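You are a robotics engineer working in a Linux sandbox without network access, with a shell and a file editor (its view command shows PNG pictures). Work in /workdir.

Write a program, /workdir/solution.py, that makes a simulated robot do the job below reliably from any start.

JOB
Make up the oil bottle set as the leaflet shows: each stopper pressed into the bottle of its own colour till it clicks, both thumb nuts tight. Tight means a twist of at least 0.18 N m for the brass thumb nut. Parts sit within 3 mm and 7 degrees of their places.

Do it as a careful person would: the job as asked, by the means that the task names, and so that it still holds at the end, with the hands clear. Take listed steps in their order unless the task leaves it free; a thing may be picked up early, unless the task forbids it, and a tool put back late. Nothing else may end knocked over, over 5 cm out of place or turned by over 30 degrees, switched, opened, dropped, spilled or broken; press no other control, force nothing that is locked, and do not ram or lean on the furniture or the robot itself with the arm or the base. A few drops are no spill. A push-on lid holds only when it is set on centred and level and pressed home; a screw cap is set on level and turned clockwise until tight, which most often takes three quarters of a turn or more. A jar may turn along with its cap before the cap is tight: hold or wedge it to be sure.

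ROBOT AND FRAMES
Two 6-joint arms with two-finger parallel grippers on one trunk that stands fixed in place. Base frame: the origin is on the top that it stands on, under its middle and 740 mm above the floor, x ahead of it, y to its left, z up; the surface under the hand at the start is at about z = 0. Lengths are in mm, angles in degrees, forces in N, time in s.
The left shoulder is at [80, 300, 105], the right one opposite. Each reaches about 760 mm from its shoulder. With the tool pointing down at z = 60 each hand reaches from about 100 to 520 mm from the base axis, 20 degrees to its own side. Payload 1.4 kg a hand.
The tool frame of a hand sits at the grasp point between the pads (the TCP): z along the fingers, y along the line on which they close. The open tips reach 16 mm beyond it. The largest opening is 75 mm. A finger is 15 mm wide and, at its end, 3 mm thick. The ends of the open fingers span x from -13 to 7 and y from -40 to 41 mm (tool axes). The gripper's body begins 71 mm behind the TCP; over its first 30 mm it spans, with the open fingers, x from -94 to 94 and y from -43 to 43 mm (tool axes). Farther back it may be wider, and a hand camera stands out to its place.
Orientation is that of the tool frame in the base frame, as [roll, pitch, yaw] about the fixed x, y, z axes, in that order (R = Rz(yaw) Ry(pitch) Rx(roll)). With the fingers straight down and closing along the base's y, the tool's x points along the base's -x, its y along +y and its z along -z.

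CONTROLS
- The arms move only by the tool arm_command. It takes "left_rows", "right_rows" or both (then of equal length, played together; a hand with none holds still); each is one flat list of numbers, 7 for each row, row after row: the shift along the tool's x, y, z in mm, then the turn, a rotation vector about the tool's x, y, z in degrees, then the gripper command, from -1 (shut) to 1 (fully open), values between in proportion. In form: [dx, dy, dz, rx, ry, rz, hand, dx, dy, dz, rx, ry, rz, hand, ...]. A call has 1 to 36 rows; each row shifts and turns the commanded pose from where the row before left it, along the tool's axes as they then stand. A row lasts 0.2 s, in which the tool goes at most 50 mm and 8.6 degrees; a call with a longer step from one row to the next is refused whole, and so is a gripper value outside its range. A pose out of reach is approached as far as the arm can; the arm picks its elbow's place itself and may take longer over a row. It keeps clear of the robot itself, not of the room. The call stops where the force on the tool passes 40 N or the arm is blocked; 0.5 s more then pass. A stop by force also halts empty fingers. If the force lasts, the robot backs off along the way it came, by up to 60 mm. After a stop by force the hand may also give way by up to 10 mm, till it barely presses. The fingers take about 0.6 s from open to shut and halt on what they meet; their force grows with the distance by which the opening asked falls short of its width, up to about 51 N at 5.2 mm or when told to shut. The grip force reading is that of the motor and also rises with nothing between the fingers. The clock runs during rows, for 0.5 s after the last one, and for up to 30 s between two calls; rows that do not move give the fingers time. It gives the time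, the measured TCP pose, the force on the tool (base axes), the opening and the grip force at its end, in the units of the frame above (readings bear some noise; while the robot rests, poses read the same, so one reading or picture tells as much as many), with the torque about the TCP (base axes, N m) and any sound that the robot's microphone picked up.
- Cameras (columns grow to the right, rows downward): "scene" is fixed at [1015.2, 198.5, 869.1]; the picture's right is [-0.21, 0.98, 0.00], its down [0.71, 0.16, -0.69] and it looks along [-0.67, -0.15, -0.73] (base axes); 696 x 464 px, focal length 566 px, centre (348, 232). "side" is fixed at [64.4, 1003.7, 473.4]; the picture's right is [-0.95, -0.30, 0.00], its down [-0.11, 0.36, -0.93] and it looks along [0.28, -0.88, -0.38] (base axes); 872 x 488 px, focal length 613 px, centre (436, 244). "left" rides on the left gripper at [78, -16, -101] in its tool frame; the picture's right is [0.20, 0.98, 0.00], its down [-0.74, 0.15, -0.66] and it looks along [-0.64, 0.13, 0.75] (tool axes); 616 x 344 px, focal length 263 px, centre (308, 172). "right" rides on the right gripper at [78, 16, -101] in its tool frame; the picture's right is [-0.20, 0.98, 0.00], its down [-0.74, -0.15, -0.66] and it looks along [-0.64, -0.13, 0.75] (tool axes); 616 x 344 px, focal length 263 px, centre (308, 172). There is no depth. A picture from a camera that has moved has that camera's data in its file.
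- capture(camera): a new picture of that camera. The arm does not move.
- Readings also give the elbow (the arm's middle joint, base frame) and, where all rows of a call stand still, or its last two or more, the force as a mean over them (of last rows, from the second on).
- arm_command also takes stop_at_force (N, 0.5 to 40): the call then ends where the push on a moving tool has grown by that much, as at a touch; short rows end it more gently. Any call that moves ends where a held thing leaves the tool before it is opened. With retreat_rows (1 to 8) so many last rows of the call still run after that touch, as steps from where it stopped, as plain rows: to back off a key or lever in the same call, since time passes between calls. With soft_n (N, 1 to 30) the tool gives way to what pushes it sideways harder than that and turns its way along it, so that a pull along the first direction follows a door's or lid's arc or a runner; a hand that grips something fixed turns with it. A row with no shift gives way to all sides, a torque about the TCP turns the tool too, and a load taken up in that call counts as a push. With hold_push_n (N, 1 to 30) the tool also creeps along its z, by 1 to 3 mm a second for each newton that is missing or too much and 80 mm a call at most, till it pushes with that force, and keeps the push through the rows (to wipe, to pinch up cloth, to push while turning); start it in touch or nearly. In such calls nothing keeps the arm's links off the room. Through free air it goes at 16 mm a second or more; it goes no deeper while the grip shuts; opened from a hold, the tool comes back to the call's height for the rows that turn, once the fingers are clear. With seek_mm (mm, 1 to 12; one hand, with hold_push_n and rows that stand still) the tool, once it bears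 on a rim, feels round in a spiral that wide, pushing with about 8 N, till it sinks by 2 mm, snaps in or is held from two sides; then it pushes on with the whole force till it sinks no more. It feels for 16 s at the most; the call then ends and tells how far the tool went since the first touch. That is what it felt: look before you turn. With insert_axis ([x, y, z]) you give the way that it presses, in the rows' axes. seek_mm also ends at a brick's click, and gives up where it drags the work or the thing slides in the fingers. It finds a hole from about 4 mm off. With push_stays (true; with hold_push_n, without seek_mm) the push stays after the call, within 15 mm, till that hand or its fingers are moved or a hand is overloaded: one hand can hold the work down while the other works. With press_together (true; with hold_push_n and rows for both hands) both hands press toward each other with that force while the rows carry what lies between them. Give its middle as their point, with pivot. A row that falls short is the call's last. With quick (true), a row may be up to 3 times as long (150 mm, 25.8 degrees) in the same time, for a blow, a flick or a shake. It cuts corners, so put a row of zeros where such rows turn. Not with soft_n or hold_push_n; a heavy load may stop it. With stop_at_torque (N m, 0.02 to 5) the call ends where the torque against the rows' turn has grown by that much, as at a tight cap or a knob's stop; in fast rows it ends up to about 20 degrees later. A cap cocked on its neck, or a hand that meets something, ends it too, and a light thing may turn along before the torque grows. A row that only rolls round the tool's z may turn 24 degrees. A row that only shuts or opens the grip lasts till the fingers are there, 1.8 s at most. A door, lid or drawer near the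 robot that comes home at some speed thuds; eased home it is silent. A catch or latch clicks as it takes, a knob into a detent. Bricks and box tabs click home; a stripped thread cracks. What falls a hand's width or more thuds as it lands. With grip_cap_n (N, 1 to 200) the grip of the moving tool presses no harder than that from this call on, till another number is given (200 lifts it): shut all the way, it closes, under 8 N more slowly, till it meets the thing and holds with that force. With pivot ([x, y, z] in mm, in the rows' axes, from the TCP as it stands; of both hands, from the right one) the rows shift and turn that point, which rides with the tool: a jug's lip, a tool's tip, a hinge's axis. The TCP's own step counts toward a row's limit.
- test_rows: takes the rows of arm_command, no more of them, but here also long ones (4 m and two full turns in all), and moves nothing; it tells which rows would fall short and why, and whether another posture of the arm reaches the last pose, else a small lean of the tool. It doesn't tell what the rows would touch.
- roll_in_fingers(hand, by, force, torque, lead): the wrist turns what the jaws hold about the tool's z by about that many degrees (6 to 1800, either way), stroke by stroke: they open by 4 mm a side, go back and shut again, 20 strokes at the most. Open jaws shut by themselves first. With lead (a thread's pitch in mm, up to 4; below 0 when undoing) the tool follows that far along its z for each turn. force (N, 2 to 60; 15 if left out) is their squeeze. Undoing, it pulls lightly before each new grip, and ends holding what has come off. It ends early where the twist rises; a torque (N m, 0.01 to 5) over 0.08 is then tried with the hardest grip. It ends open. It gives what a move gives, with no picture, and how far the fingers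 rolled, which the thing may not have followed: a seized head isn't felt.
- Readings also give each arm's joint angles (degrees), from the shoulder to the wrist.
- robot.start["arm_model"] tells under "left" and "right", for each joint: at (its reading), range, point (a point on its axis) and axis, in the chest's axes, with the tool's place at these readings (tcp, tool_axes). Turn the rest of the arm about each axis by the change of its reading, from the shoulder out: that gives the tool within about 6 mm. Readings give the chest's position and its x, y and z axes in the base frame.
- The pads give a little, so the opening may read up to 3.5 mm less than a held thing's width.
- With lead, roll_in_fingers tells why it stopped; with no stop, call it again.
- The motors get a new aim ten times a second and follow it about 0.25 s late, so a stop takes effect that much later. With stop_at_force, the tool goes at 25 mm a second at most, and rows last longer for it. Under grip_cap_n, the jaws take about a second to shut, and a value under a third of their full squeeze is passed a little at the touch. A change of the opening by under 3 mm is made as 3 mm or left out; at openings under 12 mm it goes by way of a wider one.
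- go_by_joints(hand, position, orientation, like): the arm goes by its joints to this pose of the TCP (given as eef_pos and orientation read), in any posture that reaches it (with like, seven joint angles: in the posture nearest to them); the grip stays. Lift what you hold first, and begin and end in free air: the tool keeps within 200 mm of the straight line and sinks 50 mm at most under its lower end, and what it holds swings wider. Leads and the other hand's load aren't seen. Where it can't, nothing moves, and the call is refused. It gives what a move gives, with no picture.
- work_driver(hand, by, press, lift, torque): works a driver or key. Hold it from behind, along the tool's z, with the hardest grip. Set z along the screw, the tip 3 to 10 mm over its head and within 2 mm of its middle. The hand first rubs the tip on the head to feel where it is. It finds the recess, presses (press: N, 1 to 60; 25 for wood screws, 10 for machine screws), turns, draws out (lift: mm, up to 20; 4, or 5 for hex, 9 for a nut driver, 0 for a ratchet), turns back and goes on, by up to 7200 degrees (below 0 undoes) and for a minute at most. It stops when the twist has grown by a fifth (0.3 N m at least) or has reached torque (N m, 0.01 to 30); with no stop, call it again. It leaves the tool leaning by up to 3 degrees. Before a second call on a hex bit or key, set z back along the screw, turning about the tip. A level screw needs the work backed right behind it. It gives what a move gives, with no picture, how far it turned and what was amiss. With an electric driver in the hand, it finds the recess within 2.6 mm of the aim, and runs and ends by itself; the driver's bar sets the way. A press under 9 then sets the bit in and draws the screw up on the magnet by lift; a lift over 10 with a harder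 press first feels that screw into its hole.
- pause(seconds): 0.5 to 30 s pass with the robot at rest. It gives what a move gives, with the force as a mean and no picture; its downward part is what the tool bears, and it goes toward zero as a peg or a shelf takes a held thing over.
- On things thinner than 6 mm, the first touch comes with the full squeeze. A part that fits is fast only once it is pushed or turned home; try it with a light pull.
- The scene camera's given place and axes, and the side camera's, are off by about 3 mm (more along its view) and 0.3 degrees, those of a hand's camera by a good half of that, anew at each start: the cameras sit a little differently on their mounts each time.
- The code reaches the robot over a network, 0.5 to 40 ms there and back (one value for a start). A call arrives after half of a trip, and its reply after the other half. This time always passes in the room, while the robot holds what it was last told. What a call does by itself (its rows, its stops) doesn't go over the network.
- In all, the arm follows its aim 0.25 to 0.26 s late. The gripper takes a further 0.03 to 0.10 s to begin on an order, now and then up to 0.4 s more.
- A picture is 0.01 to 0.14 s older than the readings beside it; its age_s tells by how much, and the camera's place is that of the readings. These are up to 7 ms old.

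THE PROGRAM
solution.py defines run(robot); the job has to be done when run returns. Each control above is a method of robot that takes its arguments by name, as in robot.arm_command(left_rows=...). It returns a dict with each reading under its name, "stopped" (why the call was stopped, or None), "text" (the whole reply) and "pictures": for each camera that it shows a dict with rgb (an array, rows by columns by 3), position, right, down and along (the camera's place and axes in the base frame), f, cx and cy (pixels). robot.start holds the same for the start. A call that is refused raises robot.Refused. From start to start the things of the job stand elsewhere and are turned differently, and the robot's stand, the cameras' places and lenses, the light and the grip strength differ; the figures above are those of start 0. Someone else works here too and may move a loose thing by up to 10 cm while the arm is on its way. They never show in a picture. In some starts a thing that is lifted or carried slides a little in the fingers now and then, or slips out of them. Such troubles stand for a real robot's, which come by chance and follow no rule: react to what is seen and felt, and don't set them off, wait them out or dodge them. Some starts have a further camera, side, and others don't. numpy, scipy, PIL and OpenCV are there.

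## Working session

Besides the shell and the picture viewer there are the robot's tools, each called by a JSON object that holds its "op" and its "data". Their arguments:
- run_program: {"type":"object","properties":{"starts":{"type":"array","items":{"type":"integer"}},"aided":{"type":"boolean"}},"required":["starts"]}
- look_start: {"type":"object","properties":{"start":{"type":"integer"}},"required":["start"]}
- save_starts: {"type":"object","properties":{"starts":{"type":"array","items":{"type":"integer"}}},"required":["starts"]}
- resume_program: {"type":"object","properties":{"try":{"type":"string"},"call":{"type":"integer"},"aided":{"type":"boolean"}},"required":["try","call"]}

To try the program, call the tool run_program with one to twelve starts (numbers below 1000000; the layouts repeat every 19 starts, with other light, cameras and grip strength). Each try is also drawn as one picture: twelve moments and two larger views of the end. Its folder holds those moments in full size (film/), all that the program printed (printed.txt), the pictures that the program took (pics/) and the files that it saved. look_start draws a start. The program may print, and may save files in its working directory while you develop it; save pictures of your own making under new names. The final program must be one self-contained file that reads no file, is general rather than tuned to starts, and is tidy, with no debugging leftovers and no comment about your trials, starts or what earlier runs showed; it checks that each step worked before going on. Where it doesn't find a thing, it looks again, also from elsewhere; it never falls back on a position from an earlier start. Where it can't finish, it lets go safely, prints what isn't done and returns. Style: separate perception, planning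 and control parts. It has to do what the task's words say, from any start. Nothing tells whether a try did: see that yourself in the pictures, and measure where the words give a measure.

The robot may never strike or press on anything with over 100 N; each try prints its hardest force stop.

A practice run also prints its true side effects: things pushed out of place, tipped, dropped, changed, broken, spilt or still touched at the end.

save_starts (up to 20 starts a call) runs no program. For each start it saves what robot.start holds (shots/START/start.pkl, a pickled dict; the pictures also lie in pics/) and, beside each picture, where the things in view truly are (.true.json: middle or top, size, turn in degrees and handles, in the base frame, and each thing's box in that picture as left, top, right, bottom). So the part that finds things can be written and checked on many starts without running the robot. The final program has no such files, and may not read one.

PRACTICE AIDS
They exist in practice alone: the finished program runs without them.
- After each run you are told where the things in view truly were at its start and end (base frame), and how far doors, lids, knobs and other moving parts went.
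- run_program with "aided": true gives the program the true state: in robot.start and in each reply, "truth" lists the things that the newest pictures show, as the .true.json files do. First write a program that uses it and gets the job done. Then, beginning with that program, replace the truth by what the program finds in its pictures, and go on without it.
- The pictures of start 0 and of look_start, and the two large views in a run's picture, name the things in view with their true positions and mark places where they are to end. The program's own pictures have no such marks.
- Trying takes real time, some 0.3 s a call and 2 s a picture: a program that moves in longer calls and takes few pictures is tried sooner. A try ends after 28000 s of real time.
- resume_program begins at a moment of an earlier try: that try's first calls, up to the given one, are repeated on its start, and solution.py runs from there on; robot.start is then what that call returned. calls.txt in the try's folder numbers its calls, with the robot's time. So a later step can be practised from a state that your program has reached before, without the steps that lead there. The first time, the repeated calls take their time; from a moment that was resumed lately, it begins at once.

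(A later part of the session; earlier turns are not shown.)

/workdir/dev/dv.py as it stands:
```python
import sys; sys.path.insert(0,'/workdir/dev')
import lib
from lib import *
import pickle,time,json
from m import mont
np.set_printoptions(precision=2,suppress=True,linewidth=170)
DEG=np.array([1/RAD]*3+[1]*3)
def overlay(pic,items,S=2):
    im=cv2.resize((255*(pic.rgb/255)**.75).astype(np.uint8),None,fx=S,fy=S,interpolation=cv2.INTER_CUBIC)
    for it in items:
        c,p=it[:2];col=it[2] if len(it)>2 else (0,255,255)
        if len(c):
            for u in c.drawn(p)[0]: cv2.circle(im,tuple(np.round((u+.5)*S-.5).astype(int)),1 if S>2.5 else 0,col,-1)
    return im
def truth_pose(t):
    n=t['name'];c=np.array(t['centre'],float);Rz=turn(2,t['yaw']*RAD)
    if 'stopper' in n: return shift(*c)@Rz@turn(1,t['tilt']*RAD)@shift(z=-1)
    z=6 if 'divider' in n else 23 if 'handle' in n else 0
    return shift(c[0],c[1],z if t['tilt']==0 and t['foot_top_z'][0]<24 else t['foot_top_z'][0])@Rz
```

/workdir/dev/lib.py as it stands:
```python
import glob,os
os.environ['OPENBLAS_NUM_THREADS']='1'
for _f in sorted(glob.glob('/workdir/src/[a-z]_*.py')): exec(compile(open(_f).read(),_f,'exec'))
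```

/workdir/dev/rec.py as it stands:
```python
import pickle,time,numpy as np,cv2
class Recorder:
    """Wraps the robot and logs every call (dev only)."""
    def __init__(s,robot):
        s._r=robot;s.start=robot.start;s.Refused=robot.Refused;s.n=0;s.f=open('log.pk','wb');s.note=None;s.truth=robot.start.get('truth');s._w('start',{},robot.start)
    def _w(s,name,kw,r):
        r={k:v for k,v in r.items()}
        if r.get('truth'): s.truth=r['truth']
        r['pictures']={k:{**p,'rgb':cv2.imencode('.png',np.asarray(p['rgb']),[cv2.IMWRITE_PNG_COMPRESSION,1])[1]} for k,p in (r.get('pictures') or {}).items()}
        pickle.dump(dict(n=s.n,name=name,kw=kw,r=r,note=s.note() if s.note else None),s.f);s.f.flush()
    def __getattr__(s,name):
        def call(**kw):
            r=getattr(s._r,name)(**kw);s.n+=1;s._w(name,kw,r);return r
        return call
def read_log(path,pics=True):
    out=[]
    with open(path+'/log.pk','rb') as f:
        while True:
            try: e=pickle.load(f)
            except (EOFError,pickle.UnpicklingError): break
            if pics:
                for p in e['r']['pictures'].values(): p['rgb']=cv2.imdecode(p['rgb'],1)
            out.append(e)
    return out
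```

```bash
cd /workdir && cat src/g_plan.py src/c_arm.py; cat dev/sim.py
```

```text
# ======================================================================
# Planning: room to move in, and ways through it
# ======================================================================
FAR = 45.0
JOINT_WEIGHTS = np.array([1.0, 1.0, 0.9, 0.6, 0.5, 0.35])


class Space:
    """The room that an arm has, with its fingers so far open and a load (kind, pose in the tool).

    Obstacles are pairs of kind and pose.  The other arm is in any of some postures, or parked."""

    def __init__(self, world, arm, obstacles, opening, load=None, postures=()):
        self.arm, self.load, self.opening = arm, load, round(opening)
        self.most_lean = load[0].most_lean * RAD if load else 0
        self.held = hand_balls(arm.side, self.opening)
        self.tips = LINK_COUNT + np.flatnonzero(self.held[:, 2] > -10)
        if load:
            balls = load[0].balls
            self.held = np.vstack([self.held, np.c_[carry(load[1], balls[:, :3]), balls[:, 3]]])
        self.obstacles = [(kind, inverse(pose), carry(pose, kind.bounds)) for kind, pose in obstacles]
        other = world.partner(arm)
        self.balls = [MAST, foot_balls(other.side)]
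        for joints in postures if len(postures) else [parking(other.side)]:
            balls = world.robot_balls(other, joints)
            self.balls.append(np.vstack([balls[:LINK_COUNT], balls[LINK_COUNT::2] + (0, 0, 0, 15)]))
        self.low, self.high = world.fence()
        self.work = load if load and load[0].size > 150 else None

    def around(self, kind, pose):
        """From now on the arm's links keep clear of a thing that the hand is to hold there."""
        self.work = (kind, pose) if kind.size > 150 else None
        return self

    def clearance(self, joints):
        """How far the arm stays from everything at these readings, up to FAR."""
        shape, joints = joints.shape[:-1], joints.reshape(-1, 6)
        result = np.full(len(joints), -99.0)
        usable = np.flatnonzero(joint_room(joints) > 0)
        for part in np.array_split(usable, len(usable) // 500 + 1) if len(usable) else ():
            result[part] = self.gaps(joints[part]).min(1)
        return np.minimum(result, FAR).reshape(shape)

    def gaps(self, joints):
        """The clearance of each ball of the arm, for each set of readings."""
        middles, radii = arm_balls(self.arm.side, self.arm.bent(joints), self.held)
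        middles = carry(self.arm.base(), middles)
        gaps = middles[..., 2] - radii
        gaps[:, self.tips] += 10
        walls = np.minimum(middles[..., :2] - self.low, self.high - middles[..., :2]).min(-1)
        gaps = np.minimum(gaps, walls - radii + 15)
        low, high = middles - (radii + FAR)[:, None], middles + (radii + FAR)[:, None]
        lowest, highest = low.min(1), high.max(1)

        def near(points):
            least, most = points.min(0), points.max(0)
            rows = np.flatnonzero(((lowest < most) & (highest > least)).all(1))
            row, ball = np.nonzero(((low[rows] < most) & (high[rows] > least)).all(2))
            return rows[row], ball

        for kind, back, bounds in self.obstacles:
            at = near(bounds)
            gaps[at] = np.minimum(gaps[at], kind.distance(carry(back, middles[at])) - radii[at[1]])
        for balls in self.balls:
            at = near(np.vstack([balls[:, :3] - balls[:, 3:], balls[:, :3] + balls[:, 3:]]))
            apart = (cdist(middles[at], balls[:, :3]) - balls[:, 3]).min(1)
            gaps[at] = np.minimum(gaps[at], apart - radii[at[1]] - 10)
        if self.work:
            kind, pose = self.work
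            pose = self.arm.tool_at(joints) @ pose if self.load else pose
            apart = kind.distance(carry(inverse(pose), middles[:, :LINK_COUNT])) - radii[:LINK_COUNT]
            gaps[:, :LINK_COUNT] = np.minimum(gaps[:, :LINK_COUNT], apart)
        own = np.concatenate([np.tile(foot_balls(self.arm.side)[:, :3], (len(joints), 1, 1)),
                              middles[:, :5]], 1)
        bulk = LINK_COUNT + np.flatnonzero(self.held[:, 3] > 4)
        apart = np.linalg.norm(middles[:, bulk, None] - own[:, None], axis=-1).min(-1)
        gaps[:, bulk] = np.minimum(gaps[:, bulk], apart - radii[bulk] - 36)
        return np.c_[gaps, 4 + 2 * room_to_itself(self.arm.side, joints, self.opening)]

    def lean(self, joints):
        """By how much the load leans from upright."""
        return np.arccos(np.clip(self.arm.tool_at(joints)[..., 2, :3] @ self.load[1][:3, 2], -1, 1))


def joint_distance(first, second):
    return np.linalg.norm((first - second) * JOINT_WEIGHTS, axis=-1)


LIFTS = np.array([(0, -1, 0, 0, 0, 0), (0, 0, -1, 0, 0, 0), (0, -1, 0.7, 0, 0, 0),
                  (0, -0.4, -0.8, 1.2, 0, 0)])


def within_range(joints, room=0.1 * RAD):
    return np.clip(joints, JOINT_LOW + room, JOINT_HIGH - room)


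def stations(start, goal, count, width):
    """Joint angles that a way might pass: some lifted off its ends, and some at random."""
    random = np.random.default_rng(count)
    lifts = np.vstack([LIFTS * size * RAD for size in (5, 11, 19, 30)])
    part = np.clip(random.uniform(-0.3, 1.3, (count, 1)), 0, 1)
    scatter = random.normal(size=(count, 6)) * random.uniform(0, width * RAD, (count, 1))
    scatter += LIFTS[random.integers(0, 4, count)] * random.uniform(0, 2 * width * RAD, (count, 1))
    return within_range(np.vstack([start + lifts, goal + lifts,
                                   start + (goal - start) * part + scatter]), 1.5 * RAD)


def find_way(space, start, goal):
    """Waypoints in joint space that lead to the goal with room to spare; None if none is found."""
    ends = np.array([start, goal])
    at_ends = space.gaps(ends)
    at_ends = np.minimum(at_ends - 1, at_ends * 0.8)
    least_room = min(joint_room(ends).min(), 0) - 0.1 * RAD
    most_lean = max(space.most_lean, space.lean(ends).max() + 2 * RAD) if space.most_lean else 0

    def want(joints, margin):
        """How much room is lacking at each of these joint angles; near the ends less will do."""
        away = joint_distance(joints[:, None], ends)[..., None] / RAD
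        lack = (np.minimum(margin, (at_ends + 0.6 * away).min(1)) - space.gaps(joints)).max(1)
        lack = np.maximum(lack, (least_room - joint_room(joints)) / RAD)
        return np.maximum(lack, (space.lean(joints) - most_lean) / RAD) if most_lean else lack

    for margin, count, width in ((22, 0, 0), (22, 200, 14), (15, 600, 25), (9, 900, 30), (4, 999, 15)):
        nodes = stations(start, goal, count, width)
        nodes = np.vstack([ends, nodes[want(nodes, margin + 4) < 0][:160]])
        lengths = joint_distance(nodes[:, None], nodes)
        costs, checked = lengths + 0.08, set()
        for _ in range(100):
            total, before = dijkstra(costs, indices=0, return_predecessors=True)
            if not np.isfinite(total[1]):
                break
            route = [1]
            while route[0] != 0:
                route.insert(0, before[route[0]])
            for edge in sorted(set(zip(route[:-1], route[1:])) - checked):
                joints = np.linspace(*nodes[list(edge)], int(lengths[edge] / (1.5 * RAD)) + 3)
                lack = want(joints, margin)
                if lack.max() > 0:
                    away = joint_distance(nodes, joints[lack.argmax()])
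                    costs += 0.15 * (away[:, None] + away < 1.02 * lengths)
                    costs[edge] = costs[edge[::-1]] = np.inf
                    break
                checked.add(edge)
            else:
                return nodes[route[1:]]
    return None


def parking(side):
    """Joint angles at which an arm is high out of the other one's way."""
    return np.array([20 * side, -25, -25, -10, 0, 0]) * RAD


def facing(side, place):
    """Joint angles at which the hand's camera roughly faces a place on the table."""
    ahead, aside = place[0] - 60, place[1] - 300 * side
    return np.array([np.arctan2(aside, max(ahead, 60)), (np.hypot(ahead, aside) - 380) / 400,
                     0.1, -0.4, 0, 0])


def lookout(side):
    """Joint angles from which the hand's camera overlooks its side of the table."""
    return np.array([10 * side, -46, 16, -4, -30 * side, 90 * side]) * RAD
# ======================================================================
# The arms' geometry
# ======================================================================
SIDES = {"left": 1, "right": -1}
JOINT_AXES = (2, 1, 1, 1, 0, 2)
JOINT_POINTS = np.array([[60, 0, 0], [80, 0, 105], [80, 0, 369.05], [325, 0, 429],
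                         [325, 0, 355], [325, 0, 355]])
TOOL_AT_ZERO = frame(np.diag([-1.0, 1.0, -1.0]), (281, 0, 188.7))
JOINT_LOW = np.array([-148, -88, -62, -178, -88, -118]) * RAD
JOINT_HIGH = np.array([148, 118, 85, -2, 88, 118]) * RAD
STIFFNESS = np.array([80, 80, 80, 10, 10, 10])
LINK_MASSES = ((1, (80, 0, 240), 1.2), (2, (210, 0, 415), 1.0), (3, (335, 0, 400), 0.45),
               (4, (325, 0, 340), 0.4), (5, (320, 0, 270), 0.7))


def link_poses(side, joints):
    """How far each link is moved from its place at zero angles."""
    pose, poses = shift(y=300 * side), []
    for k, (axis, point) in enumerate(zip(JOINT_AXES, JOINT_POINTS)):
        step = turn(axis, joints[..., k])
        step[..., :3, 3] = point - step[..., :3, :3] @ point
        pose = pose @ step
        poses.append(pose)
    return poses


def tool_pose(side, joints):
    return link_poses(side, joints)[-1] @ TOOL_AT_ZERO


def joints_for(side, pose):
    """The joint angles for a tool pose, whatever their ranges; NaN out of reach."""
    wrist = carry(pose @ inverse(TOOL_AT_ZERO), JOINT_POINTS[5]) - (60, 300 * side, 0)
    swing = np.arctan2(wrist[..., 1], wrist[..., 0])
    rest = (turn(2, -swing) @ pose @ inverse(TOOL_AT_ZERO))[..., :3, :3]
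    pitch = np.arctan2(rest[..., 0, 2], rest[..., 2, 2])
    out = np.hypot(wrist[..., 0], wrist[..., 1]) + 74 * np.sin(pitch) - 20
    up = wrist[..., 2] + 74 * np.cos(pitch) - 105
    upper, fore = 264.05, np.hypot(245, 59.95)
    bend = (out ** 2 + up ** 2 - upper ** 2 - fore ** 2) / (2 * upper * fore)
    bend = np.arccos(np.where(np.abs(bend) < 1.02, bend, np.nan).clip(-1, 1))
    lift = np.arctan2(out, up) - np.arctan2(fore * np.sin(bend), upper + fore * np.cos(bend))
    elbow = bend - np.arctan2(245, 59.95)
    return np.stack([swing, lift, elbow, wrapped(pitch - lift - elbow + 1.5) - 1.5,
                     np.arcsin(np.clip(-rest[..., 1, 2], -1, 1)),
                     np.arctan2(rest[..., 1, 0], rest[..., 1, 1])], -1)


def joint_room(joints):
    """The least distance of a joint from the end of its range, or of the wrist from the first
    joint's axis; far below zero out of reach."""
    room = np.minimum(joints - JOINT_LOW, JOINT_HIGH - joints).min(-1)
    lift, fore, pitch = np.moveaxis(np.cumsum(joints[..., 1:4], -1), -1, 0)
    out = 20 + 264 * np.sin(lift) + 245 * np.cos(fore) + 60 * np.sin(fore) - 74 * np.sin(pitch)
    return np.nan_to_num(np.minimum(room, (out - 45) / 300), nan=-9)


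def joint_effects(side, joints):
    """The tool's step, in its own axes, for a turn of each joint."""
    links = link_poses(side, joints)
    back = inverse(links[-1] @ TOOL_AT_ZERO)
    return np.stack([adjoint(back @ link @ shift(*point))[:, axis]
                     for link, axis, point in zip(links, JOINT_AXES, JOINT_POINTS)], 1)


def weight_torques(side, joints):
    """The torque of the arm's own weight at each joint, in N m."""
    links = link_poses(side, joints)
    torques = np.zeros(joints.shape)
    total = moment = 0
    for k, place, mass in LINK_MASSES[::-1]:
        total, moment = total + mass, moment + mass * carry(links[k], place)
        lever = moment - total * carry(links[k], JOINT_POINTS[k])
        axis = links[k][..., :3, JOINT_AXES[k]]
        torques[..., k] = 0.00981 * (axis[..., 1] * lever[..., 0] - axis[..., 0] * lever[..., 1])
    return torques


def giving_way(side, joints, force):
    """How far the soft joints give way to a force (N) on the tool."""
    links = link_poses(side, joints)
    tip = carry(links[-1], TOOL_AT_ZERO[:3, 3])
    return np.stack([dot(link[..., :3, axis], np.cross(tip - carry(link, point), force) / 1000)
                     for link, axis, point in zip(links, JOINT_AXES, JOINT_POINTS)], -1) / STIFFNESS


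def finger_corners(opening, side):
    """The corners of one finger in the tool's axes."""
    return np.array([(x, side * (opening / 2 + y), z) for x, inner, outer, z in (
        (7, 0, 2.5, 12), (-5, 0, 2.5, 12), (7, 1, 6, -16), (-30, 1, 6, -16),
        (7, 3, 23, -54), (-62, 3, 23, -54), (7, 3, 23, -72), (-62, 3, 23, -72))
        for y in (inner, outer)])


def gripper_solids(opening):
    """What of the gripper blocks its own camera's view."""
    reach = max(opening / 2 + 23, 44)
    return [Solid(finger_corners(opening, -1)), Solid(finger_corners(opening, 1)),
            Solid(corners((-90, -reach, -90), (7, reach, -66)))]


def chain_of_balls(start, end, count, radius):
    return np.c_[np.linspace(start, end, count), np.full(count, radius)]


LINK_BALLS = (
    (1, chain_of_balls((80, 0, 140), (80, 0, 369), 7, 48)),
    (2, np.vstack([chain_of_balls((100, 0, 400), (140, 0, 429), 2, 50),
                   chain_of_balls((180, 0, 429), (325, 0, 429), 5, 45)])),
    (3, np.array([(375, 0, 400, 40), (375, 0, 355, 42), (395, 0, 355, 42)])),
    (4, np.array([(325, 0, 355, 42)])))
LINK_COUNT = sum(len(balls) for _, balls in LINK_BALLS)


def foot_balls(side):
    return chain_of_balls((60, 300 * side, 25), (60, 300 * side, 105), 3, 42)


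@functools.lru_cache(64)
def hand_balls(side, opening):
    """Balls (middle, radius) that cover a hand, in the tool's axes, with a little to spare."""
    balls = [chain_of_balls((-44, 0, -105), (-44, 0, -140), 3, 33), [(-82, 0, -95, 19)],
             chain_of_balls((-8, -4 * side, -132), (68, -15 * side, -116), 14, 5.5),
             [(82, -17 * side, -105, 26)]]
    balls += [chain_of_balls((-81, y, -76), (-3, y, -76), 5, 15) for y in (-32, -11, 11, 32)]
    for z, back, half, count in ((13.5, -4, 1.6, 4), (7, -8, 2.2, 4), (0, -13, 2.8, 5),
                                 (-8, -19, 3.4, 5), (-17, -25, 4.5, 5), (-28, -33, 7, 4),
                                 (-41, -42, 10, 4), (-57, -85, 13, 6)):
        y = opening / 2 + half - 0.04 * z
        balls += [chain_of_balls((8 - half, s * y, z), (back, s * y, z), count, half) for s in (-1, 1)]
    return np.vstack(balls)


def arm_balls(side, joints, held):
    """The middles and radii of the balls over an arm's links and of those that its tool holds."""
    links = link_poses(side, joints)
    parts = [(links[k], balls) for k, balls in LINK_BALLS] + [(links[5] @ TOOL_AT_ZERO, held)]
    return (np.concatenate([carry(pose, balls[:, :3]) for pose, balls in parts], -2),
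            np.concatenate([balls[:, 3] for _, balls in parts]))


def room_to_itself(side, joints, opening):
    """How far a hand stays from where the robot holds it off the arms' bases and its upper arm."""
    links, balls = link_poses(side, joints), hand_balls(side, opening)
    balls = balls[(balls[:, 3] > 6) | (balls[:, 2] > 10)]
    hand, radii = links[5] @ TOOL_AT_ZERO, balls[:, 3] - 12 * (balls[:, 0] > 80)
    bases = np.abs(np.abs(carry(hand, balls[:, :3]) - (60, 0, 0)) - (0, 300, 0)) - (36, 104, 60)
    upper = np.abs(carry(inverse(links[1]) @ hand, balls[:, :3]) - (80, 0, 235)) - (0, 0, 135)
    return np.minimum(*[(np.linalg.norm(np.maximum(out, 0), axis=-1) - radii).min(-1) - margin
                        for out, margin in ((bases, 5), (upper, 49))])
"""planning-only walk through the layouts"""
from dv import *
LAY=pickle.load(open('/workdir/dev/lay.pkl','rb'));lib.say=lambda *a:None
class Rb:
    def __init__(s,st): s.start=st
def make(i):
    w=World(Rb(pickle.load(open(f'/workdir/shots/{i}/start.pkl','rb'))))
    for a in w.arms.values(): a.joints=parking(a.side);a.reading=tool_pose(a.side,a.joints);a.memo=None
    for n,T in LAY[i]:
        t=[t for t in w.named(n) if not t.found]
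        if t: t[0].put(None,T,spread(1,1),spread(1,1))
    for n,c in (('pale divider','rack'),('dark divider','rack'),('handle','rest')):
        if w[n].found and w[c].found: w.belief.hand_over(w[n],w[c])
    return w
def apply(w,m):
    m.thing.put(m.seat.support,m.seat.pose,spread(1,1),spread(1,1));m.seat.holder=m.thing
def walk(w,seats,out):
    for seat in seats:
        txt=''
        for k in range(3):
            th=[t for t in w.known() if t.name==seat.name and all(s.holder is not t for s in seats)]
            if not th: txt='-';break
            m=Planner(w).next_move(th,seat)
            if not np.isfinite(m.cost):
                P=Planner(w);txt+='[%.0f/%.0f]'%(min(P.picks(a,t)[0].min() for a in P.arms for t in th),min(P.settings(a,th[0],seat).min() for a in P.arms));apply(w,m._replace(thing=th[0],seat=seat));break
            apply(w,m);txt+=m.arm.name[0].upper()+('%.0f'%m.cost if m.seat is seat else '>')
            if m.seat is seat: break
        out.append(txt)
if __name__=='__main__':
  for i in eval(sys.argv[1]):
    t0=time.time();w=make(i);seats=seats_of(w);out=[];c=w['caddy'];st=Planner(w).better_stand(seats);t1=time.time()-t0
    if st:
        out.append('(%.0f,%.0f|%.0f)'%(*st.pose[:2,3],yaw_of(st.pose)/RAD))
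        for t in Planner(w).in_the_way(st.pose,16):
            m=Planner(w,None,[(c.kind,st.pose)]).relay(t,None,(300,170*np.sign(t.middle()[1]-st.pose[1,3])));out.append('~%s%.0f'%(t.name.split()[-1][:3],m.cost))
            if np.isfinite(m.cost): apply(w,m)
        m=Planner(w).direct(c,st);out.append('C%s%.0f'%(m.arm.name[0],m.cost));apply(w,m)
    walk(w,seats,out);print('%2d %.0f+%.0fs'%(i,t1,time.time()-t0-t1),*out,flush=True)
```

```bash
cd /workdir && time timeout 500 python dev/sim.py "[9,12]" 2>&1 | tail -50
```

```text
 9 44+8s (290,0|80) Cl1 L8 L2 R2 L2 R3 R2 R6 R5 L7 R11 L>R8 L27 L17 L>L8 L1 L5 L5
12 43+7s (210,20|140) ~bot9 ~col12 ~col12 Cr1 L9 L2 R2 R4 R4 R2 L6 R7 L5 R7 L15 R9 L7 L9 L1 L4 L4
real	1m43.364s
user	1m41.038s
sys	0m2.217s
```

```bash
cd /workdir && rm -rf /tmp/src_036 && cp -r src /tmp/src_036
```

```text
(no output)
```

{"op": "run_program", "data": {"starts": [28,29,30,31], "aided": true}}

```text
start 28: the program ran to its end; ended at 2607 s after 1376 calls; force stops 0; side effects: none; picture: runs/036_start28/film.png
truly, at the start (base frame, mm): oak caddy middle [284.0, 49.0, 105.0], turned 43.0 degrees; pale divider middle [231.0, 265.0, 34.0], turned -90.0 degrees; dark divider middle [279.0, 265.0, 34.0], turned -90.0 degrees; oak handle middle [463.0, 258.0, 29.0], turned -87.0 degrees; green oil bottle middle [456.0, 107.0, 64.0], turned -52.0 degrees; cork drip collar middle [551.0, -53.0, 6.0], turned 162.0 degrees; black oil bottle middle [478.0, -34.0, 64.0], turned -20.0 degrees; cork drip collar middle [194.0, -281.0, 6.0], turned 102.0 degrees; white oil bottle middle [435.0, -265.0, 64.0], turned -133.0 degrees; cork drip collar middle [317.0, -194.0, 6.0], turned 128.0 degrees; blue oil bottle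 middle [430.0, -411.0, 64.0], turned -9.0 degrees; cork drip collar middle [141.0, -119.0, 6.0], turned 137.0 degrees; brass thumb nut middle [83.0, 173.0, 8.0], turned -113.0 degrees; brass thumb nut middle [141.0, 380.0, 8.0], turned -177.0 degrees; green stopper middle [320.0, 329.0, 14.0], turned 155.0 degrees; black stopper middle [452.0, 462.0, 14.0], turned -41.0 degrees
truly, at the end (base frame, mm): oak caddy middle [275.0, -16.0, 105.0], turned -8.0 degrees; dark divider middle [275.0, -16.0, 38.0], turned -97.0 degrees; oak handle middle [275.0, -16.0, 191.0], turned -7.0 degrees; green oil bottle middle [248.0, 19.0, 74.0], turned -7.0 degrees; black oil bottle middle [310.0, 8.0, 74.0], turned -7.0 degrees; cork drip collar middle [301.0, -47.0, 106.0], turned -57.0 degrees; blue oil bottle middle [303.0, -48.0, 74.0], turned -8.0 degrees; cork drip collar middle [310.0, 8.0, 106.0], turned -141.0 degrees; brass thumb nut middle [194.0, -5.0, 205.0], turned -3.0 degrees; brass thumb nut middle [356.0, -27.0, 205.0], turned -81.0 degrees; green stopper middle [248.0, 19.0, 140.0], turned -75.0 degrees; black stopper middle [310.0, 8.0, 140.0], turned 76.0 degrees; blue stopper middle [303.0, -48.0, 140.0], turned -146.0 degrees; divider rack middle [255.0, 265.0, 10.0], turned -90.0 degrees; stopper rack middle [365.0, 300.0, 12.0], turned -90.0 degrees; handle rest middle [463.0, 258.0, 12.0], turned -87.0 degrees
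Setback: the black stopper isn't where it was
Setback: the black stopper has turned in the fingers
Setback: no way found to take the next part to its place
Setback: the white stopper isn't where it was
The set is made up.

start 29: the program ran to its end; ended at 2113 s after 1036 calls; force stops 0; side effects: none; picture: runs/036_start29/film.png
truly, at the start (base frame, mm): oak caddy middle [212.0, -52.0, 105.0], turned -73.0 degrees; pale divider middle [190.0, 197.0, 34.0], turned -95.0 degrees; dark divider middle [238.0, 193.0, 34.0], turned -95.0 degrees; oak handle middle [393.0, 252.0, 29.0], turned -90.0 degrees; green oil bottle middle [366.0, -87.0, 64.0], turned 76.0 degrees; cork drip collar middle [145.0, -285.0, 6.0], turned -11.0 degrees; black oil bottle middle [269.0, -411.0, 64.0], turned -71.0 degrees; cork drip collar middle [110.0, -410.0, 6.0], turned 66.0 degrees; white oil bottle middle [466.0, -425.0, 64.0], turned 130.0 degrees; cork drip collar middle [427.0, -311.0, 6.0], turned 81.0 degrees; blue oil bottle middle [212.0, -512.0, 64.0], turned -159.0 degrees; cork drip collar middle [228.0, -257.0, 6.0], turned -8.0 degrees; brass thumb nut middle [384.0, 63.0, 8.0], turned -36.0 degrees; brass thumb nut middle [-36.0, 295.0, 8.0], turned -9.0 degrees; green stopper middle [235.0, 326.0, 14.0], turned -12.0 degrees; black stopper middle [483.0, 273.0, 14.0], turned -31.0 degrees
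truly, at the end (base frame, mm): oak caddy middle [139.0, -77.0, 105.0], turned -90.0 degrees; pale divider middle [139.0, -77.0, 38.0], turned -90.0 degrees; dark divider middle [138.0, -78.0, 38.0], turned 0.0 degrees; oak handle middle [138.0, -77.0, 191.0], turned -90.0 degrees; green oil bottle middle [169.0, -48.0, 74.0], turned 177.0 degrees; cork drip collar middle [109.0, -45.0, 106.0], turned -12.0 degrees; black oil bottle middle [169.0, -107.0, 74.0], turned -1.0 degrees; cork drip collar middle [108.0, -106.0, 106.0], turned -6.0 degrees; white oil bottle middle [111.0, -46.0, 74.0], turned 180.0 degrees; cork drip collar middle [167.0, -47.0, 106.0], turned 96.0 degrees; blue oil bottle middle [110.0, -106.0, 74.0], turned 2.0 degrees; cork drip collar middle [168.0, -108.0, 106.0], turned 141.0 degrees; brass thumb nut middle [139.0, 5.0, 205.0], turned -135.0 degrees; brass thumb nut middle [413.0, 102.0, 8.0], turned -54.0 degrees; green stopper middle [169.0, -48.0, 140.0], turned 49.0 degrees; black stopper middle [169.0, -107.0, 140.0], turned 3.0 degrees
Setback: no free way for the right arm
Setback: no free way for the right arm
Setback: no free way for the right arm
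Setback: no free way for the right arm
Setback: no free way for the right arm
Setback: no free way for the right arm
Setback: no free way for the right arm
Setback: the right arm was held up on its way
Setback: the collar isn't where it was
Setback: no free way for the left arm
Setback: no free way for the left arm
Setback: no free way for the left arm
Setback: no free way for the left arm
Setback: no free way for the left arm
Setback: no free way for the left arm
Setback: no free way for the left arm
Not done: the nut isn't in place.

start 30: the program ran to its end; ended at 2349 s after 1249 calls; force stops 0; side effects: none; picture: runs/036_start30/film.png
truly, at the start (base frame, mm): oak caddy middle [239.0, 10.0, 105.0], turned 80.0 degrees; pale divider middle [279.0, 232.0, 34.0], turned -76.0 degrees; dark divider middle [325.0, 244.0, 34.0], turned -76.0 degrees; oak handle middle [491.0, 310.0, 29.0], turned -85.0 degrees; green oil bottle middle [237.0, -351.0, 64.0], turned -1.0 degrees; cork drip collar middle [320.0, -333.0, 6.0], turned 170.0 degrees; black oil bottle middle [376.0, -156.0, 64.0], turned 148.0 degrees; cork drip collar middle [575.0, -209.0, 6.0], turned 136.0 degrees; white oil bottle middle [394.0, -250.0, 64.0], turned -87.0 degrees; cork drip collar middle [505.0, -426.0, 6.0], turned 26.0 degrees; blue oil bottle middle [577.0, -126.0, 64.0], turned 54.0 degrees; cork drip collar middle [286.0, -227.0, 6.0], turned 158.0 degrees; brass thumb nut middle [401.0, 487.0, 8.0], turned 8.0 degrees; brass thumb nut middle [175.0, 269.0, 8.0], turned -36.0 degrees; green stopper middle [191.0, 154.0, 13.0], turned 103.0 degrees; black stopper middle [452.0, 133.0, 14.0], turned 147.0 degrees
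truly, at the end (base frame, mm): oak caddy middle [240.0, 12.0, 105.0], turned 77.0 degrees; pale divider middle [240.0, 12.0, 38.0], turned -102.0 degrees; dark divider middle [240.0, 12.0, 38.0], turned -12.0 degrees; oak handle middle [240.0, 13.0, 191.0], turned -102.0 degrees; green oil bottle middle [206.0, -13.0, 74.0], turned 77.0 degrees; cork drip collar middle [206.0, -12.0, 106.0], turned 101.0 degrees; black oil bottle middle [219.0, 46.0, 74.0], turned 167.0 degrees; cork drip collar middle [264.0, -22.0, 106.0], turned -43.0 degrees; white oil bottle middle [263.0, -23.0, 74.0], turned -13.0 degrees; cork drip collar middle [278.0, 35.0, 106.0], turned 179.0 degrees; blue oil bottle middle [277.0, 35.0, 74.0], turned 167.0 degrees; cork drip collar middle [218.0, 47.0, 106.0], turned -142.0 degrees; brass thumb nut middle [258.0, 92.0, 205.0], turned -46.0 degrees; brass thumb nut middle [222.0, -68.0, 205.0], turned -62.0 degrees; green stopper middle [206.0, -13.0, 140.0], turned 129.0 degrees; black stopper middle [219.0, 46.0, 140.0], turned -166.0 degrees
Setback: the green stopper isn't where it was
Setback: the right hand doesn't get to the green stopper
Setback: the green stopper has turned in the fingers
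Setback: the green stopper has turned in the fingers
The set is made up.

start 31: the program ran to its end; ended at 1195 s after 641 calls; force stops 0; side effects: none; picture: runs/036_start31/film.png
truly, at the start (base frame, mm): oak caddy middle [556.0, -128.0, 105.0], turned 99.0 degrees; pale divider middle [293.0, 274.0, 34.0], turned -88.0 degrees; dark divider middle [341.0, 275.0, 34.0], turned -88.0 degrees; oak handle middle [485.0, 262.0, 29.0], turned -87.0 degrees; green oil bottle middle [212.0, 11.0, 64.0], turned 131.0 degrees; cork drip collar middle [292.0, 6.0, 6.0], turned 101.0 degrees; black oil bottle middle [373.0, -258.0, 64.0], turned -119.0 degrees; cork drip collar middle [301.0, -59.0, 6.0], turned 153.0 degrees; white oil bottle middle [381.0, -127.0, 64.0], turned -79.0 degrees; cork drip collar middle [291.0, -143.0, 6.0], turned 97.0 degrees; blue oil bottle middle [323.0, -412.0, 64.0], turned -37.0 degrees; cork drip collar middle [135.0, -160.0, 6.0], turned -159.0 degrees; brass thumb nut middle [272.0, 127.0, 8.0], turned -27.0 degrees; brass thumb nut middle [479.0, 400.0, 8.0], turned 93.0 degrees; green stopper middle [373.0, 49.0, 14.0], turned -107.0 degrees; black stopper middle [140.0, 327.0, 14.0], turned -159.0 degrees
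truly, at the end (base frame, mm): oak caddy middle [209.0, 21.0, 105.0], turned 140.0 degrees; pale divider middle [209.0, 21.0, 38.0], turned -40.0 degrees; dark divider middle [209.0, 22.0, 38.0], turned -130.0 degrees; oak handle middle [485.0, 262.0, 29.0], turned -87.0 degrees; green oil bottle middle [213.0, -21.0, 74.0], turned 49.0 degrees; cork drip collar middle [213.0, -20.0, 107.0], turned -74.0 degrees; black oil bottle middle [169.0, 17.0, 74.0], turned -39.0 degrees; cork drip collar middle [250.0, 26.0, 106.0], turned -35.0 degrees; white oil bottle middle [251.0, 25.0, 74.0], turned -40.0 degrees; cork drip collar middle [205.0, 65.0, 106.0], turned 149.0 degrees; blue oil bottle middle [204.0, 63.0, 74.0], turned 50.0 degrees; cork drip collar middle [169.0, 17.0, 107.0], turned 145.0 degrees; brass thumb nut middle [272.0, 127.0, 8.0], turned -27.0 degrees; brass thumb nut middle [479.0, 400.0, 8.0], turned 93.0 degrees; green stopper middle [373.0, 49.0, 14.0], turned -107.0 degrees; black stopper middle [129.0, 324.0, 13.0], turned -163.0 degrees
Setback: the collar isn't where it was
Setback: the collar isn't where it was
Setback: the left hand doesn't get to the black stopper
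Setback: no way found to take the next part to its place
Setback: no way found to take the next part to its place
Setback: no way found to take the next part to its place
Setback: no way found to take the next part to its place
Setback: no way found to take the next part to its place
Setback: no way found to take the next part to its place
Not done: the black stopper isn't in place.
Not done: the green stopper isn't in place.
Not done: the blue stopper isn't in place.
Not done: the white stopper isn't in place.
Not done: the handle isn't in place.
Not done: the nut isn't in place.
Not done: the nut isn't in place.
```

```bash
cd /workdir && python dev/sm.py 036_start28 | cut -c1-220; python dev/sm.py 036_start29 | cut -c1-220
```

```text
036_start28 2451s <#14 stand [270.0 -20.0 0.0] -10.000000000000004> | cadL> | paldivL b b b b b b b b | dardivL | blabotL | grebotL | blubotR | whibotR | colL | colL | colR | colR {#526p254 the black stopper isn't where 
036_start29 2296s <#13 stand [210.0 -20.0 0.0] -40.000000000000014> | cadR> {#26p11 no free way for the right arm} <#30 stand [210.0 -20.0 0.0] -40.000000000000014> {#30p15 no free way for the right arm} <#34 stand [210.
```

```bash
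cd /workdir && python dev/sm.py 036_start30 | cut -c1-220; python dev/sm.py 036_start31 | cut -c1-220; cat dev/sm.py dev/lt.py dev/th.py dev/q3.py dev/rp.py dev/ov.py
```

```text
036_start30 2313s | paldivL | dardivL | blabotR | grebotR | blubotR | whibotR | colR | colR | colR | colR | blastoL s19 | grestoL {#464p224 the green stopper isn't where it was} | grestoR <#481 cut:the arm would meet the
036_start31 929s <#13 stand [210.0 20.0 -0.0] 140.0> | grebotR> | colR> | colR> | cadR> | paldivL | dardivL | blabotR | grebotR | blubotR | whibotR | colL | colR | colL {#427p200 the collar isn't where it was} | colL {#4
"""short summary of runs: sm.py RUN"""
import sys,glob,re
for d in sorted(glob.glob('/workdir/runs/'+sys.argv[1]+'*')):
    out=[];last=''
    for l in open(d+'/say.txt'):
        t=l.split(None,3);m=t[3].strip() if len(t)>3 else ''
        if m.startswith('== fasten'): out.append('F'+m.split()[-3][0].upper()+m.split()[-1].split('.')[0])
        elif m.startswith('=='):
            x=re.match(r'== (.*) (left|right) ([\d.]+) to (\w+)',m);out.append('| '+''.join(w[:3] for w in x[1].split())+x[2][0].upper()+('>' if x[4]=='None' else ''))
        elif m.startswith('gate'):
            x=m.split()
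            if float(x[4])>=float(x[1])-4: out.append('b')
        elif m.startswith('pressed') and 'snap' in m: out.append('s'+m.split()[1])
        elif m.startswith('released'): out.append('unseen(%s)'%t[2])
        elif m.startswith('SETBACK'): out.append('{%s%s %s}'%(t[1],t[2],m[8:]))
        elif m.startswith(('heard: t','heard: c','search','stand')) or 'out of reach' in m: out.append('<%s %s>'%(t[1],'cut:'+re.sub(r'.*?row \d+: ','',m)[:40] if 'out of reach' in m else m[:70]))
        if last.startswith('twist') and not m.startswith('twist'): out.append('T'+last.split()[3])
        last=m
    print(d.split('/')[-1],t[0]+'s',' '.join(out))
from rp import *
L=read_log(rundir(sys.argv[1]),False);a,b=int(sys.argv[2]),int(sys.argv[3])
for e in L:
    if a<=e['n']<=b and e['name']!='capture':
        r=e['r'];h='left' if 'left_rows' in e['kw'] else 'right'
        print(e['n'],h,len(e['kw'].get(h+'_rows',[]))//7,r['clock'],r[h+'_eef_pos'],'op',r[h+'_opening'],r[h+'_grip_force'],'F',r[h+'_force'],r[h+'_wrist_torque'],r['stopped'],[(k,v) for k,v in r.items() if 'sound' in k],[l for l in r['text'].split('\n') if not l.startswith(('left_','right_','chest','clock'))] if len(sys.argv)>4 else '')
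"""history of true poses: th.py RUN key [from to]"""
from rp import *
L=read_log(rundir(sys.argv[1]),False);last=None;p=0;a,b=(int(sys.argv[3]),int(sys.argv[4])) if len(sys.argv)>3 else (0,1e9)
out=[]
for e in L:
    p+=e['name']=='capture'
    v=[(*map(int,t['centre']),int(t['yaw']),t['tilt']) for t in e['r'].get('truth') or [] if sys.argv[2] in t['name']]
    if v and (last is None or len(v)!=len(last) or np.abs(np.array(v)-np.array(last)).max()>1) and a<=e['n']<=b: out.append('#%d p%d %s'%(e['n'],p,' '.join(str(x).replace(' ','') for x in v)));last=v
print(' | '.join(out))
from rp import *
k=restore(sys.argv[1],sys.argv[2])
_fw=lib.find_way
class Stop(BaseException): pass
def fw(space,a,b):
    r=_fw(space,a,b)
    if r is None:
        print('NOWAY',fm(a/RAD),fm(b/RAD),'room',joint_room(np.array([a,b]))/RAD)
        g=space.gaps(np.array([a,b]))
        for x in g: o=np.argsort(x)[:4];print([(int(i)-LINK_COUNT,round(x[i],1)) for i in o],len(x)-LINK_COUNT)
        pickle.dump((a,b),open('/tmp/ab.pk','wb'));S['space']=space;S['ab']=a,b
        raise Stop
    return r
lib.find_way=fw
try:
    for _ in range(3):
        if not k.attempt(k.complete,k.open_seats()[0]): break
except Stop: pass
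from dbg import *
from rec import read_log
import glob,dbg
class Fake:
    class Refused(Exception): pass
    def __init__(s,L,n): s.L=L;s.i=n;s.start=L[0]['r'];s.n=n
    def __getattr__(s,name):
        def call(**kw):
            s.i+=1;s.n+=1;e=s.L[s.i];assert e['name']==name,(e['name'],name,s.i);r=dict(e['r'])
            r['pictures']={k:{**p,'rgb':cv2.imdecode(p['rgb'],1)} for k,p in r['pictures'].items()};return r
        return call
def rundir(run): return sorted(glob.glob('/workdir/runs/'+run+'*'))[-1]
def restore(run,step):
    d=rundir(run);L=read_log(d,False);p=glob.glob(f'{d}/state_*_{step}.pkl')[0];n=int(os.path.basename(p).split('_')[1])
    i=[j for j,e in enumerate(L) if e['n']==n];F=Fake(L,i[-1] if i else 0);S['r']=F;k=load_state(p,F)
    os.makedirs('/tmp/rp',exist_ok=True);os.chdir('/tmp/rp');lib.say=lambda *a:print('#%d p%d'%(F.n,k.world.pictures_taken),*[fm(x) for x in a]);return k
def aims(run):
    L=read_log(rundir(run),False);W={h:Arm(Belief(),h,L[0]['r']) for h in SIDES};A={h:W[h].reading.copy() for h in SIDES};out=[]
    for e in L[1:]:
        if e['name']!='arm_command': continue
        for h in SIDES:
            if h+'_rows' in e['kw']:
                Q=[]
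                for r in np.reshape(e['kw'][h+'_rows'],(-1,7)): A[h]=nudged(A[h],np.r_[r[3:6]*RAD,r[:3]]);Q.append(joints_for(SIDES[h],A[h]))
                W[h].read(e['r']);out.append((e['n'],h,np.array(Q),joints_for(SIDES[h],W[h].reading),W[h].force,W[h].torque,e['r']))
                if e['r']['stopped']: A[h]=W[h].reading.copy()
    return out
import sys,glob,cv2,numpy as np
run=sorted(glob.glob('/workdir/runs/'+sys.argv[1]+'*'))[-1];ids=eval(sys.argv[2]);S=float(sys.argv[3]) if len(sys.argv)>3 else .5
c=eval(sys.argv[4]) if len(sys.argv)>4 else None;ims=[]
for i in ids:
    im=cv2.imread(f'{run}/ov/{i}.jpg')
    if im is None: continue
    if c: t=im[:28,:c[2]-c[0]];im=np.vstack([t,im[c[1]:c[3],c[0]:c[2]]])
    else: im=cv2.resize(im,(1232,688))
    ims.append(cv2.resize(im,None,fx=S,fy=S,interpolation=cv2.INTER_AREA))
n=max(1,min(len(ims),1900//ims[0].shape[1]));ims+=[ims[0]*0]*(-len(ims)%n)
cv2.imwrite('/workdir/v/a.jpg',np.vstack([np.hstack(ims[k:k+n]) for k in range(0,len(ims),n)]))
```

```bash
cd /workdir && python dev/sm.py 036
```

```text
036_start28 2451s <#14 stand [270.0 -20.0 0.0] -10.000000000000004> | cadL> | paldivL b b b b b b b b | dardivL | blabotL | grebotL | blubotR | whibotR | colL | colL | colR | colR {#526p254 the black stopper isn't where it was} | blastoL b b b b b b {#599p289 the black stopper has turned in the fingers} s11 | grestoL> | grestoR s27 | blustoL> | blustoR s15 | whistoL> {#804p377 no way found to take the next part to its place} {#823p385 the white stopper isn't where it was} <#833 search ['white stopper']> | whistoR s15 | hanL | nutL <#924 cut:the arm would meet the robot's body; sho> FL115 | nutL T0.35 FL110 T0.35
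036_start29 2296s <#13 stand [210.0 -20.0 0.0] -40.000000000000014> | cadR> {#26p11 no free way for the right arm} <#30 stand [210.0 -20.0 0.0] -40.000000000000014> {#30p15 no free way for the right arm} <#34 stand [210.0 -20.0 0.0] -40.000000000000014> {#34p19 no free way for the right arm} <#38 stand [210.0 -20.0 0.0] -40.000000000000014> {#38p23 no free way for the right arm} <#42 stand [210.0 -20.0 0.0] -40.000000000000014> {#42p27 no free way for the right arm} <#46 stand [210.0 -20.0 0.0] -40.000000000000014> {#46p31 no free way for the right arm} <#50 stand [210.0 -20.0 0.0] -40.000000000000014> {#50p35 no free way for the right arm} | paldivL | dardivL | blabotR | grebotR | blubotR | whibotR | colR | colR | colR {#435p220 the right arm was held up on its way} {#447p227 the collar isn't where it was} | colR> | colL | blastoL s15 | grestoL s23 | blustoL> | blustoR s19 | whistoR s15 | hanL | nutL FR95 | nutL T0.39 {#990p419 no free way for the left arm} {#994p423 no free way for the left arm} {#998p427 no free way for the left arm} {#1002p431 no free way for the left arm} {#1006p435 no free way for the left arm} {#1010p439 no free way for the left arm} {#1014p443 no free way for the left arm}
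036_start30 2313s | paldivL | dardivL | blabotR | grebotR | blubotR | whibotR | colR | colR | colR | colR | blastoL s19 | grestoL {#464p224 the green stopper isn't where it was} | grestoR <#481 cut:the arm would meet the robot's body; sho> <#484 cut:the arm would meet the robot's body; sho> {#485p233 the right hand doesn't get to the green stopper} | grestoL b b b b b b {#591p294 the green stopper has turned in the fingers} | grestoL {#645p322 the green stopper has turned in the fingers} s19 | blustoL s15 | whistoL s15 | hanL | nutR FL115 | nutL T0.33 FL115 T0.31
036_start31 929s <#13 stand [210.0 20.0 -0.0] 140.0> | grebotR> | colR> | colR> | cadR> | paldivL | dardivL | blabotR | grebotR | blubotR | whibotR | colL | colR | colL {#427p200 the collar isn't where it was} | colL {#444p209 the collar isn't where it was} | colR | colR | blastoL <#544 cut:the arm would meet the robot's body; sho> {#552p258 the left hand doesn't get to the black stopper} {#565p264 no way found to take the next part to its place} {#576p270 no way found to take the next part to its place} {#587p276 no way found to take the next part to its place} {#598p282 no way found to take the next part to its place} {#609p288 no way found to take the next part to its place} {#620p294 no way found to take the next part to its place}
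```

```bash
cd /workdir && ls runs/036_start29/*.pkl | head -30 | xargs -n1 basename | tr '\n' ' '; sed -n 1,25p runs/036_start29/say.txt | cut -c1-200; cat dev/dbg.py
```

```text
state_100_1.pkl state_13_s.pkl state_148_2.pkl state_189_3.pkl state_235_4.pkl state_278_5.pkl state_320_6.pkl state_358_7.pkl state_395_8.pkl state_432_9.pkl state_50_0.pkl state_513_10.pkl state_555_11.pkl state_595_12.pkl state_658_13.pkl state_699_14.pkl state_740_15.pkl state_976_16.pkl 116 #13 p6 stand [210.0 -20.0 0.0] -40.000000000000014
130 #15 p7 == caddy right 0.8 to None [210.0 -20.0 0.0] hold [0.0 0.0 180.0 25.0 62.5 36.0]
138 #24 p10 gripped caddy opening 10.8
148 #26 p11 SETBACK no free way for the right arm
199 #30 p15 stand [210.0 -20.0 0.0] -40.000000000000014
205 #30 p15 SETBACK no free way for the right arm
277 #34 p19 stand [210.0 -20.0 0.0] -40.000000000000014
282 #34 p19 SETBACK no free way for the right arm
354 #38 p23 stand [210.0 -20.0 0.0] -40.000000000000014
360 #38 p23 SETBACK no free way for the right arm
433 #42 p27 stand [210.0 -20.0 0.0] -40.000000000000014
438 #42 p27 SETBACK no free way for the right arm
508 #46 p31 stand [210.0 -20.0 0.0] -40.000000000000014
513 #46 p31 SETBACK no free way for the right arm
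585 #50 p35 stand [210.0 -20.0 0.0] -40.000000000000014
590 #50 p35 SETBACK no free way for the right arm
617 #52 p36    miss [0.7 -0.8 0.0 2.0 2.9 36.8] F [0.4 1.0 -3.7]
621 #54 p37    miss [1.1 0.1 -0.4 -0.5 4.0 3.1] F [2.8 1.1 0.8]
621 #54 p37   down 3.1
630 #61 p39 == pale divider left 9.9 to caddy [0.0 0.0 9.0] hold [0.0 -5.0 0.0 -37.5 0.0 55.9]
637 #69 p42 gripped pale divider opening 5.0
656 #79 p48    miss [-0.3 1.1 0.1 -2.2 1.7 57.9] F [-0.1 0.4 0.2]
661 #83 p50    miss [-0.1 0.5 -0.1 -0.9 -1.0 38.5] F [-0.7 -0.1 -0.7]
664 #86 p52    miss [-0.2 0.1 -0.3 0.2 -0.9 39.9] F [0.0 -0.6 0.0]
667 #89 p54    miss [-0.1 0.2 -0.0 -1.3 -0.3 39.1] F [1.1 0.5 0.4]
from dv import *
import lib,os
from rec import Recorder
T0=time.time();S={'w':None,'r':None}
def fm(a): return '['+' '.join('%.1f'%v for v in a)+']' if isinstance(a,np.ndarray) else str(a)
def say(*a):
    if not a: return
    with open('say.txt','a') as f: f.write('%d #%d p%d '%(time.time()-T0,S['r'].n,S['w'].pictures_taken if S['w'] else 0)+' '.join(fm(x) for x in a)+'\n')
lib.say=say;lib.DEG=DEG
_look=World.look
def look(s,names,*focus,**k):
    S['w']=s;r=_look(s,names,*focus,**k);os.makedirs('ov',exist_ok=True)
    for i,p in enumerate(s.pictures):
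        it=[];n=s.pictures_taken-len(names)+1+i;R=[s.verdicts[t].get(p) for t in focus]
        for t,f in zip(focus,R):
            T=s.belief.between(p.camera,t)[0];it.append((Contour(p,t.kind.shape,T,s.scenery(p,[t])),T,(0,255,255) if f else (255,0,0)))
        im=overlay(p,it,2);cv2.putText(im,'p%d '%n+' '.join('%s %s'%(t.name,'%.2f'%f.matched if f else f) for t,f in zip(focus,R)),(5,22),0,.7,(255,255,0),2)
        cv2.imwrite('ov/%d.jpg'%n,im[...,::-1],[1,85])
    return r
World.look=look
def wrap(robot):
    S['r']=Recorder(robot);return S['r']
def save_state(k,name):
    r=k.world.robot;k.world.robot=None;pic=k.world.pictures;k.world.pictures=[];k.world.verdicts={}
    for h in k.crew.values(): h.hand.robot=None
    kinds=[t.kind for t in k.world.things]
    for t in k.world.things: t.kind=None
    pickle.dump(k,open(f'state_{r.n}_{name}.pkl','wb'))
    for t,x in zip(k.world.things,kinds): t.kind=x
    k.world.robot=r;k.world.pictures=pic
    for h in k.crew.values(): h.hand.robot=r
def load_state(path,r):
    k=pickle.load(open(path,'rb'));k.world.robot=r;r.n=int(os.path.basename(path).split('_')[1]);S['w']=k.world;k.world.pictures=[]
    for t in k.world.things: t.kind=KINDS[t.name]
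    for h in k.crew.values(): h.hand.robot=r
    return k
def tr(key):
    return [(t['centre'],t['yaw'],t['tilt']) for t in S['r'].truth or [] if key in t['name']]
```

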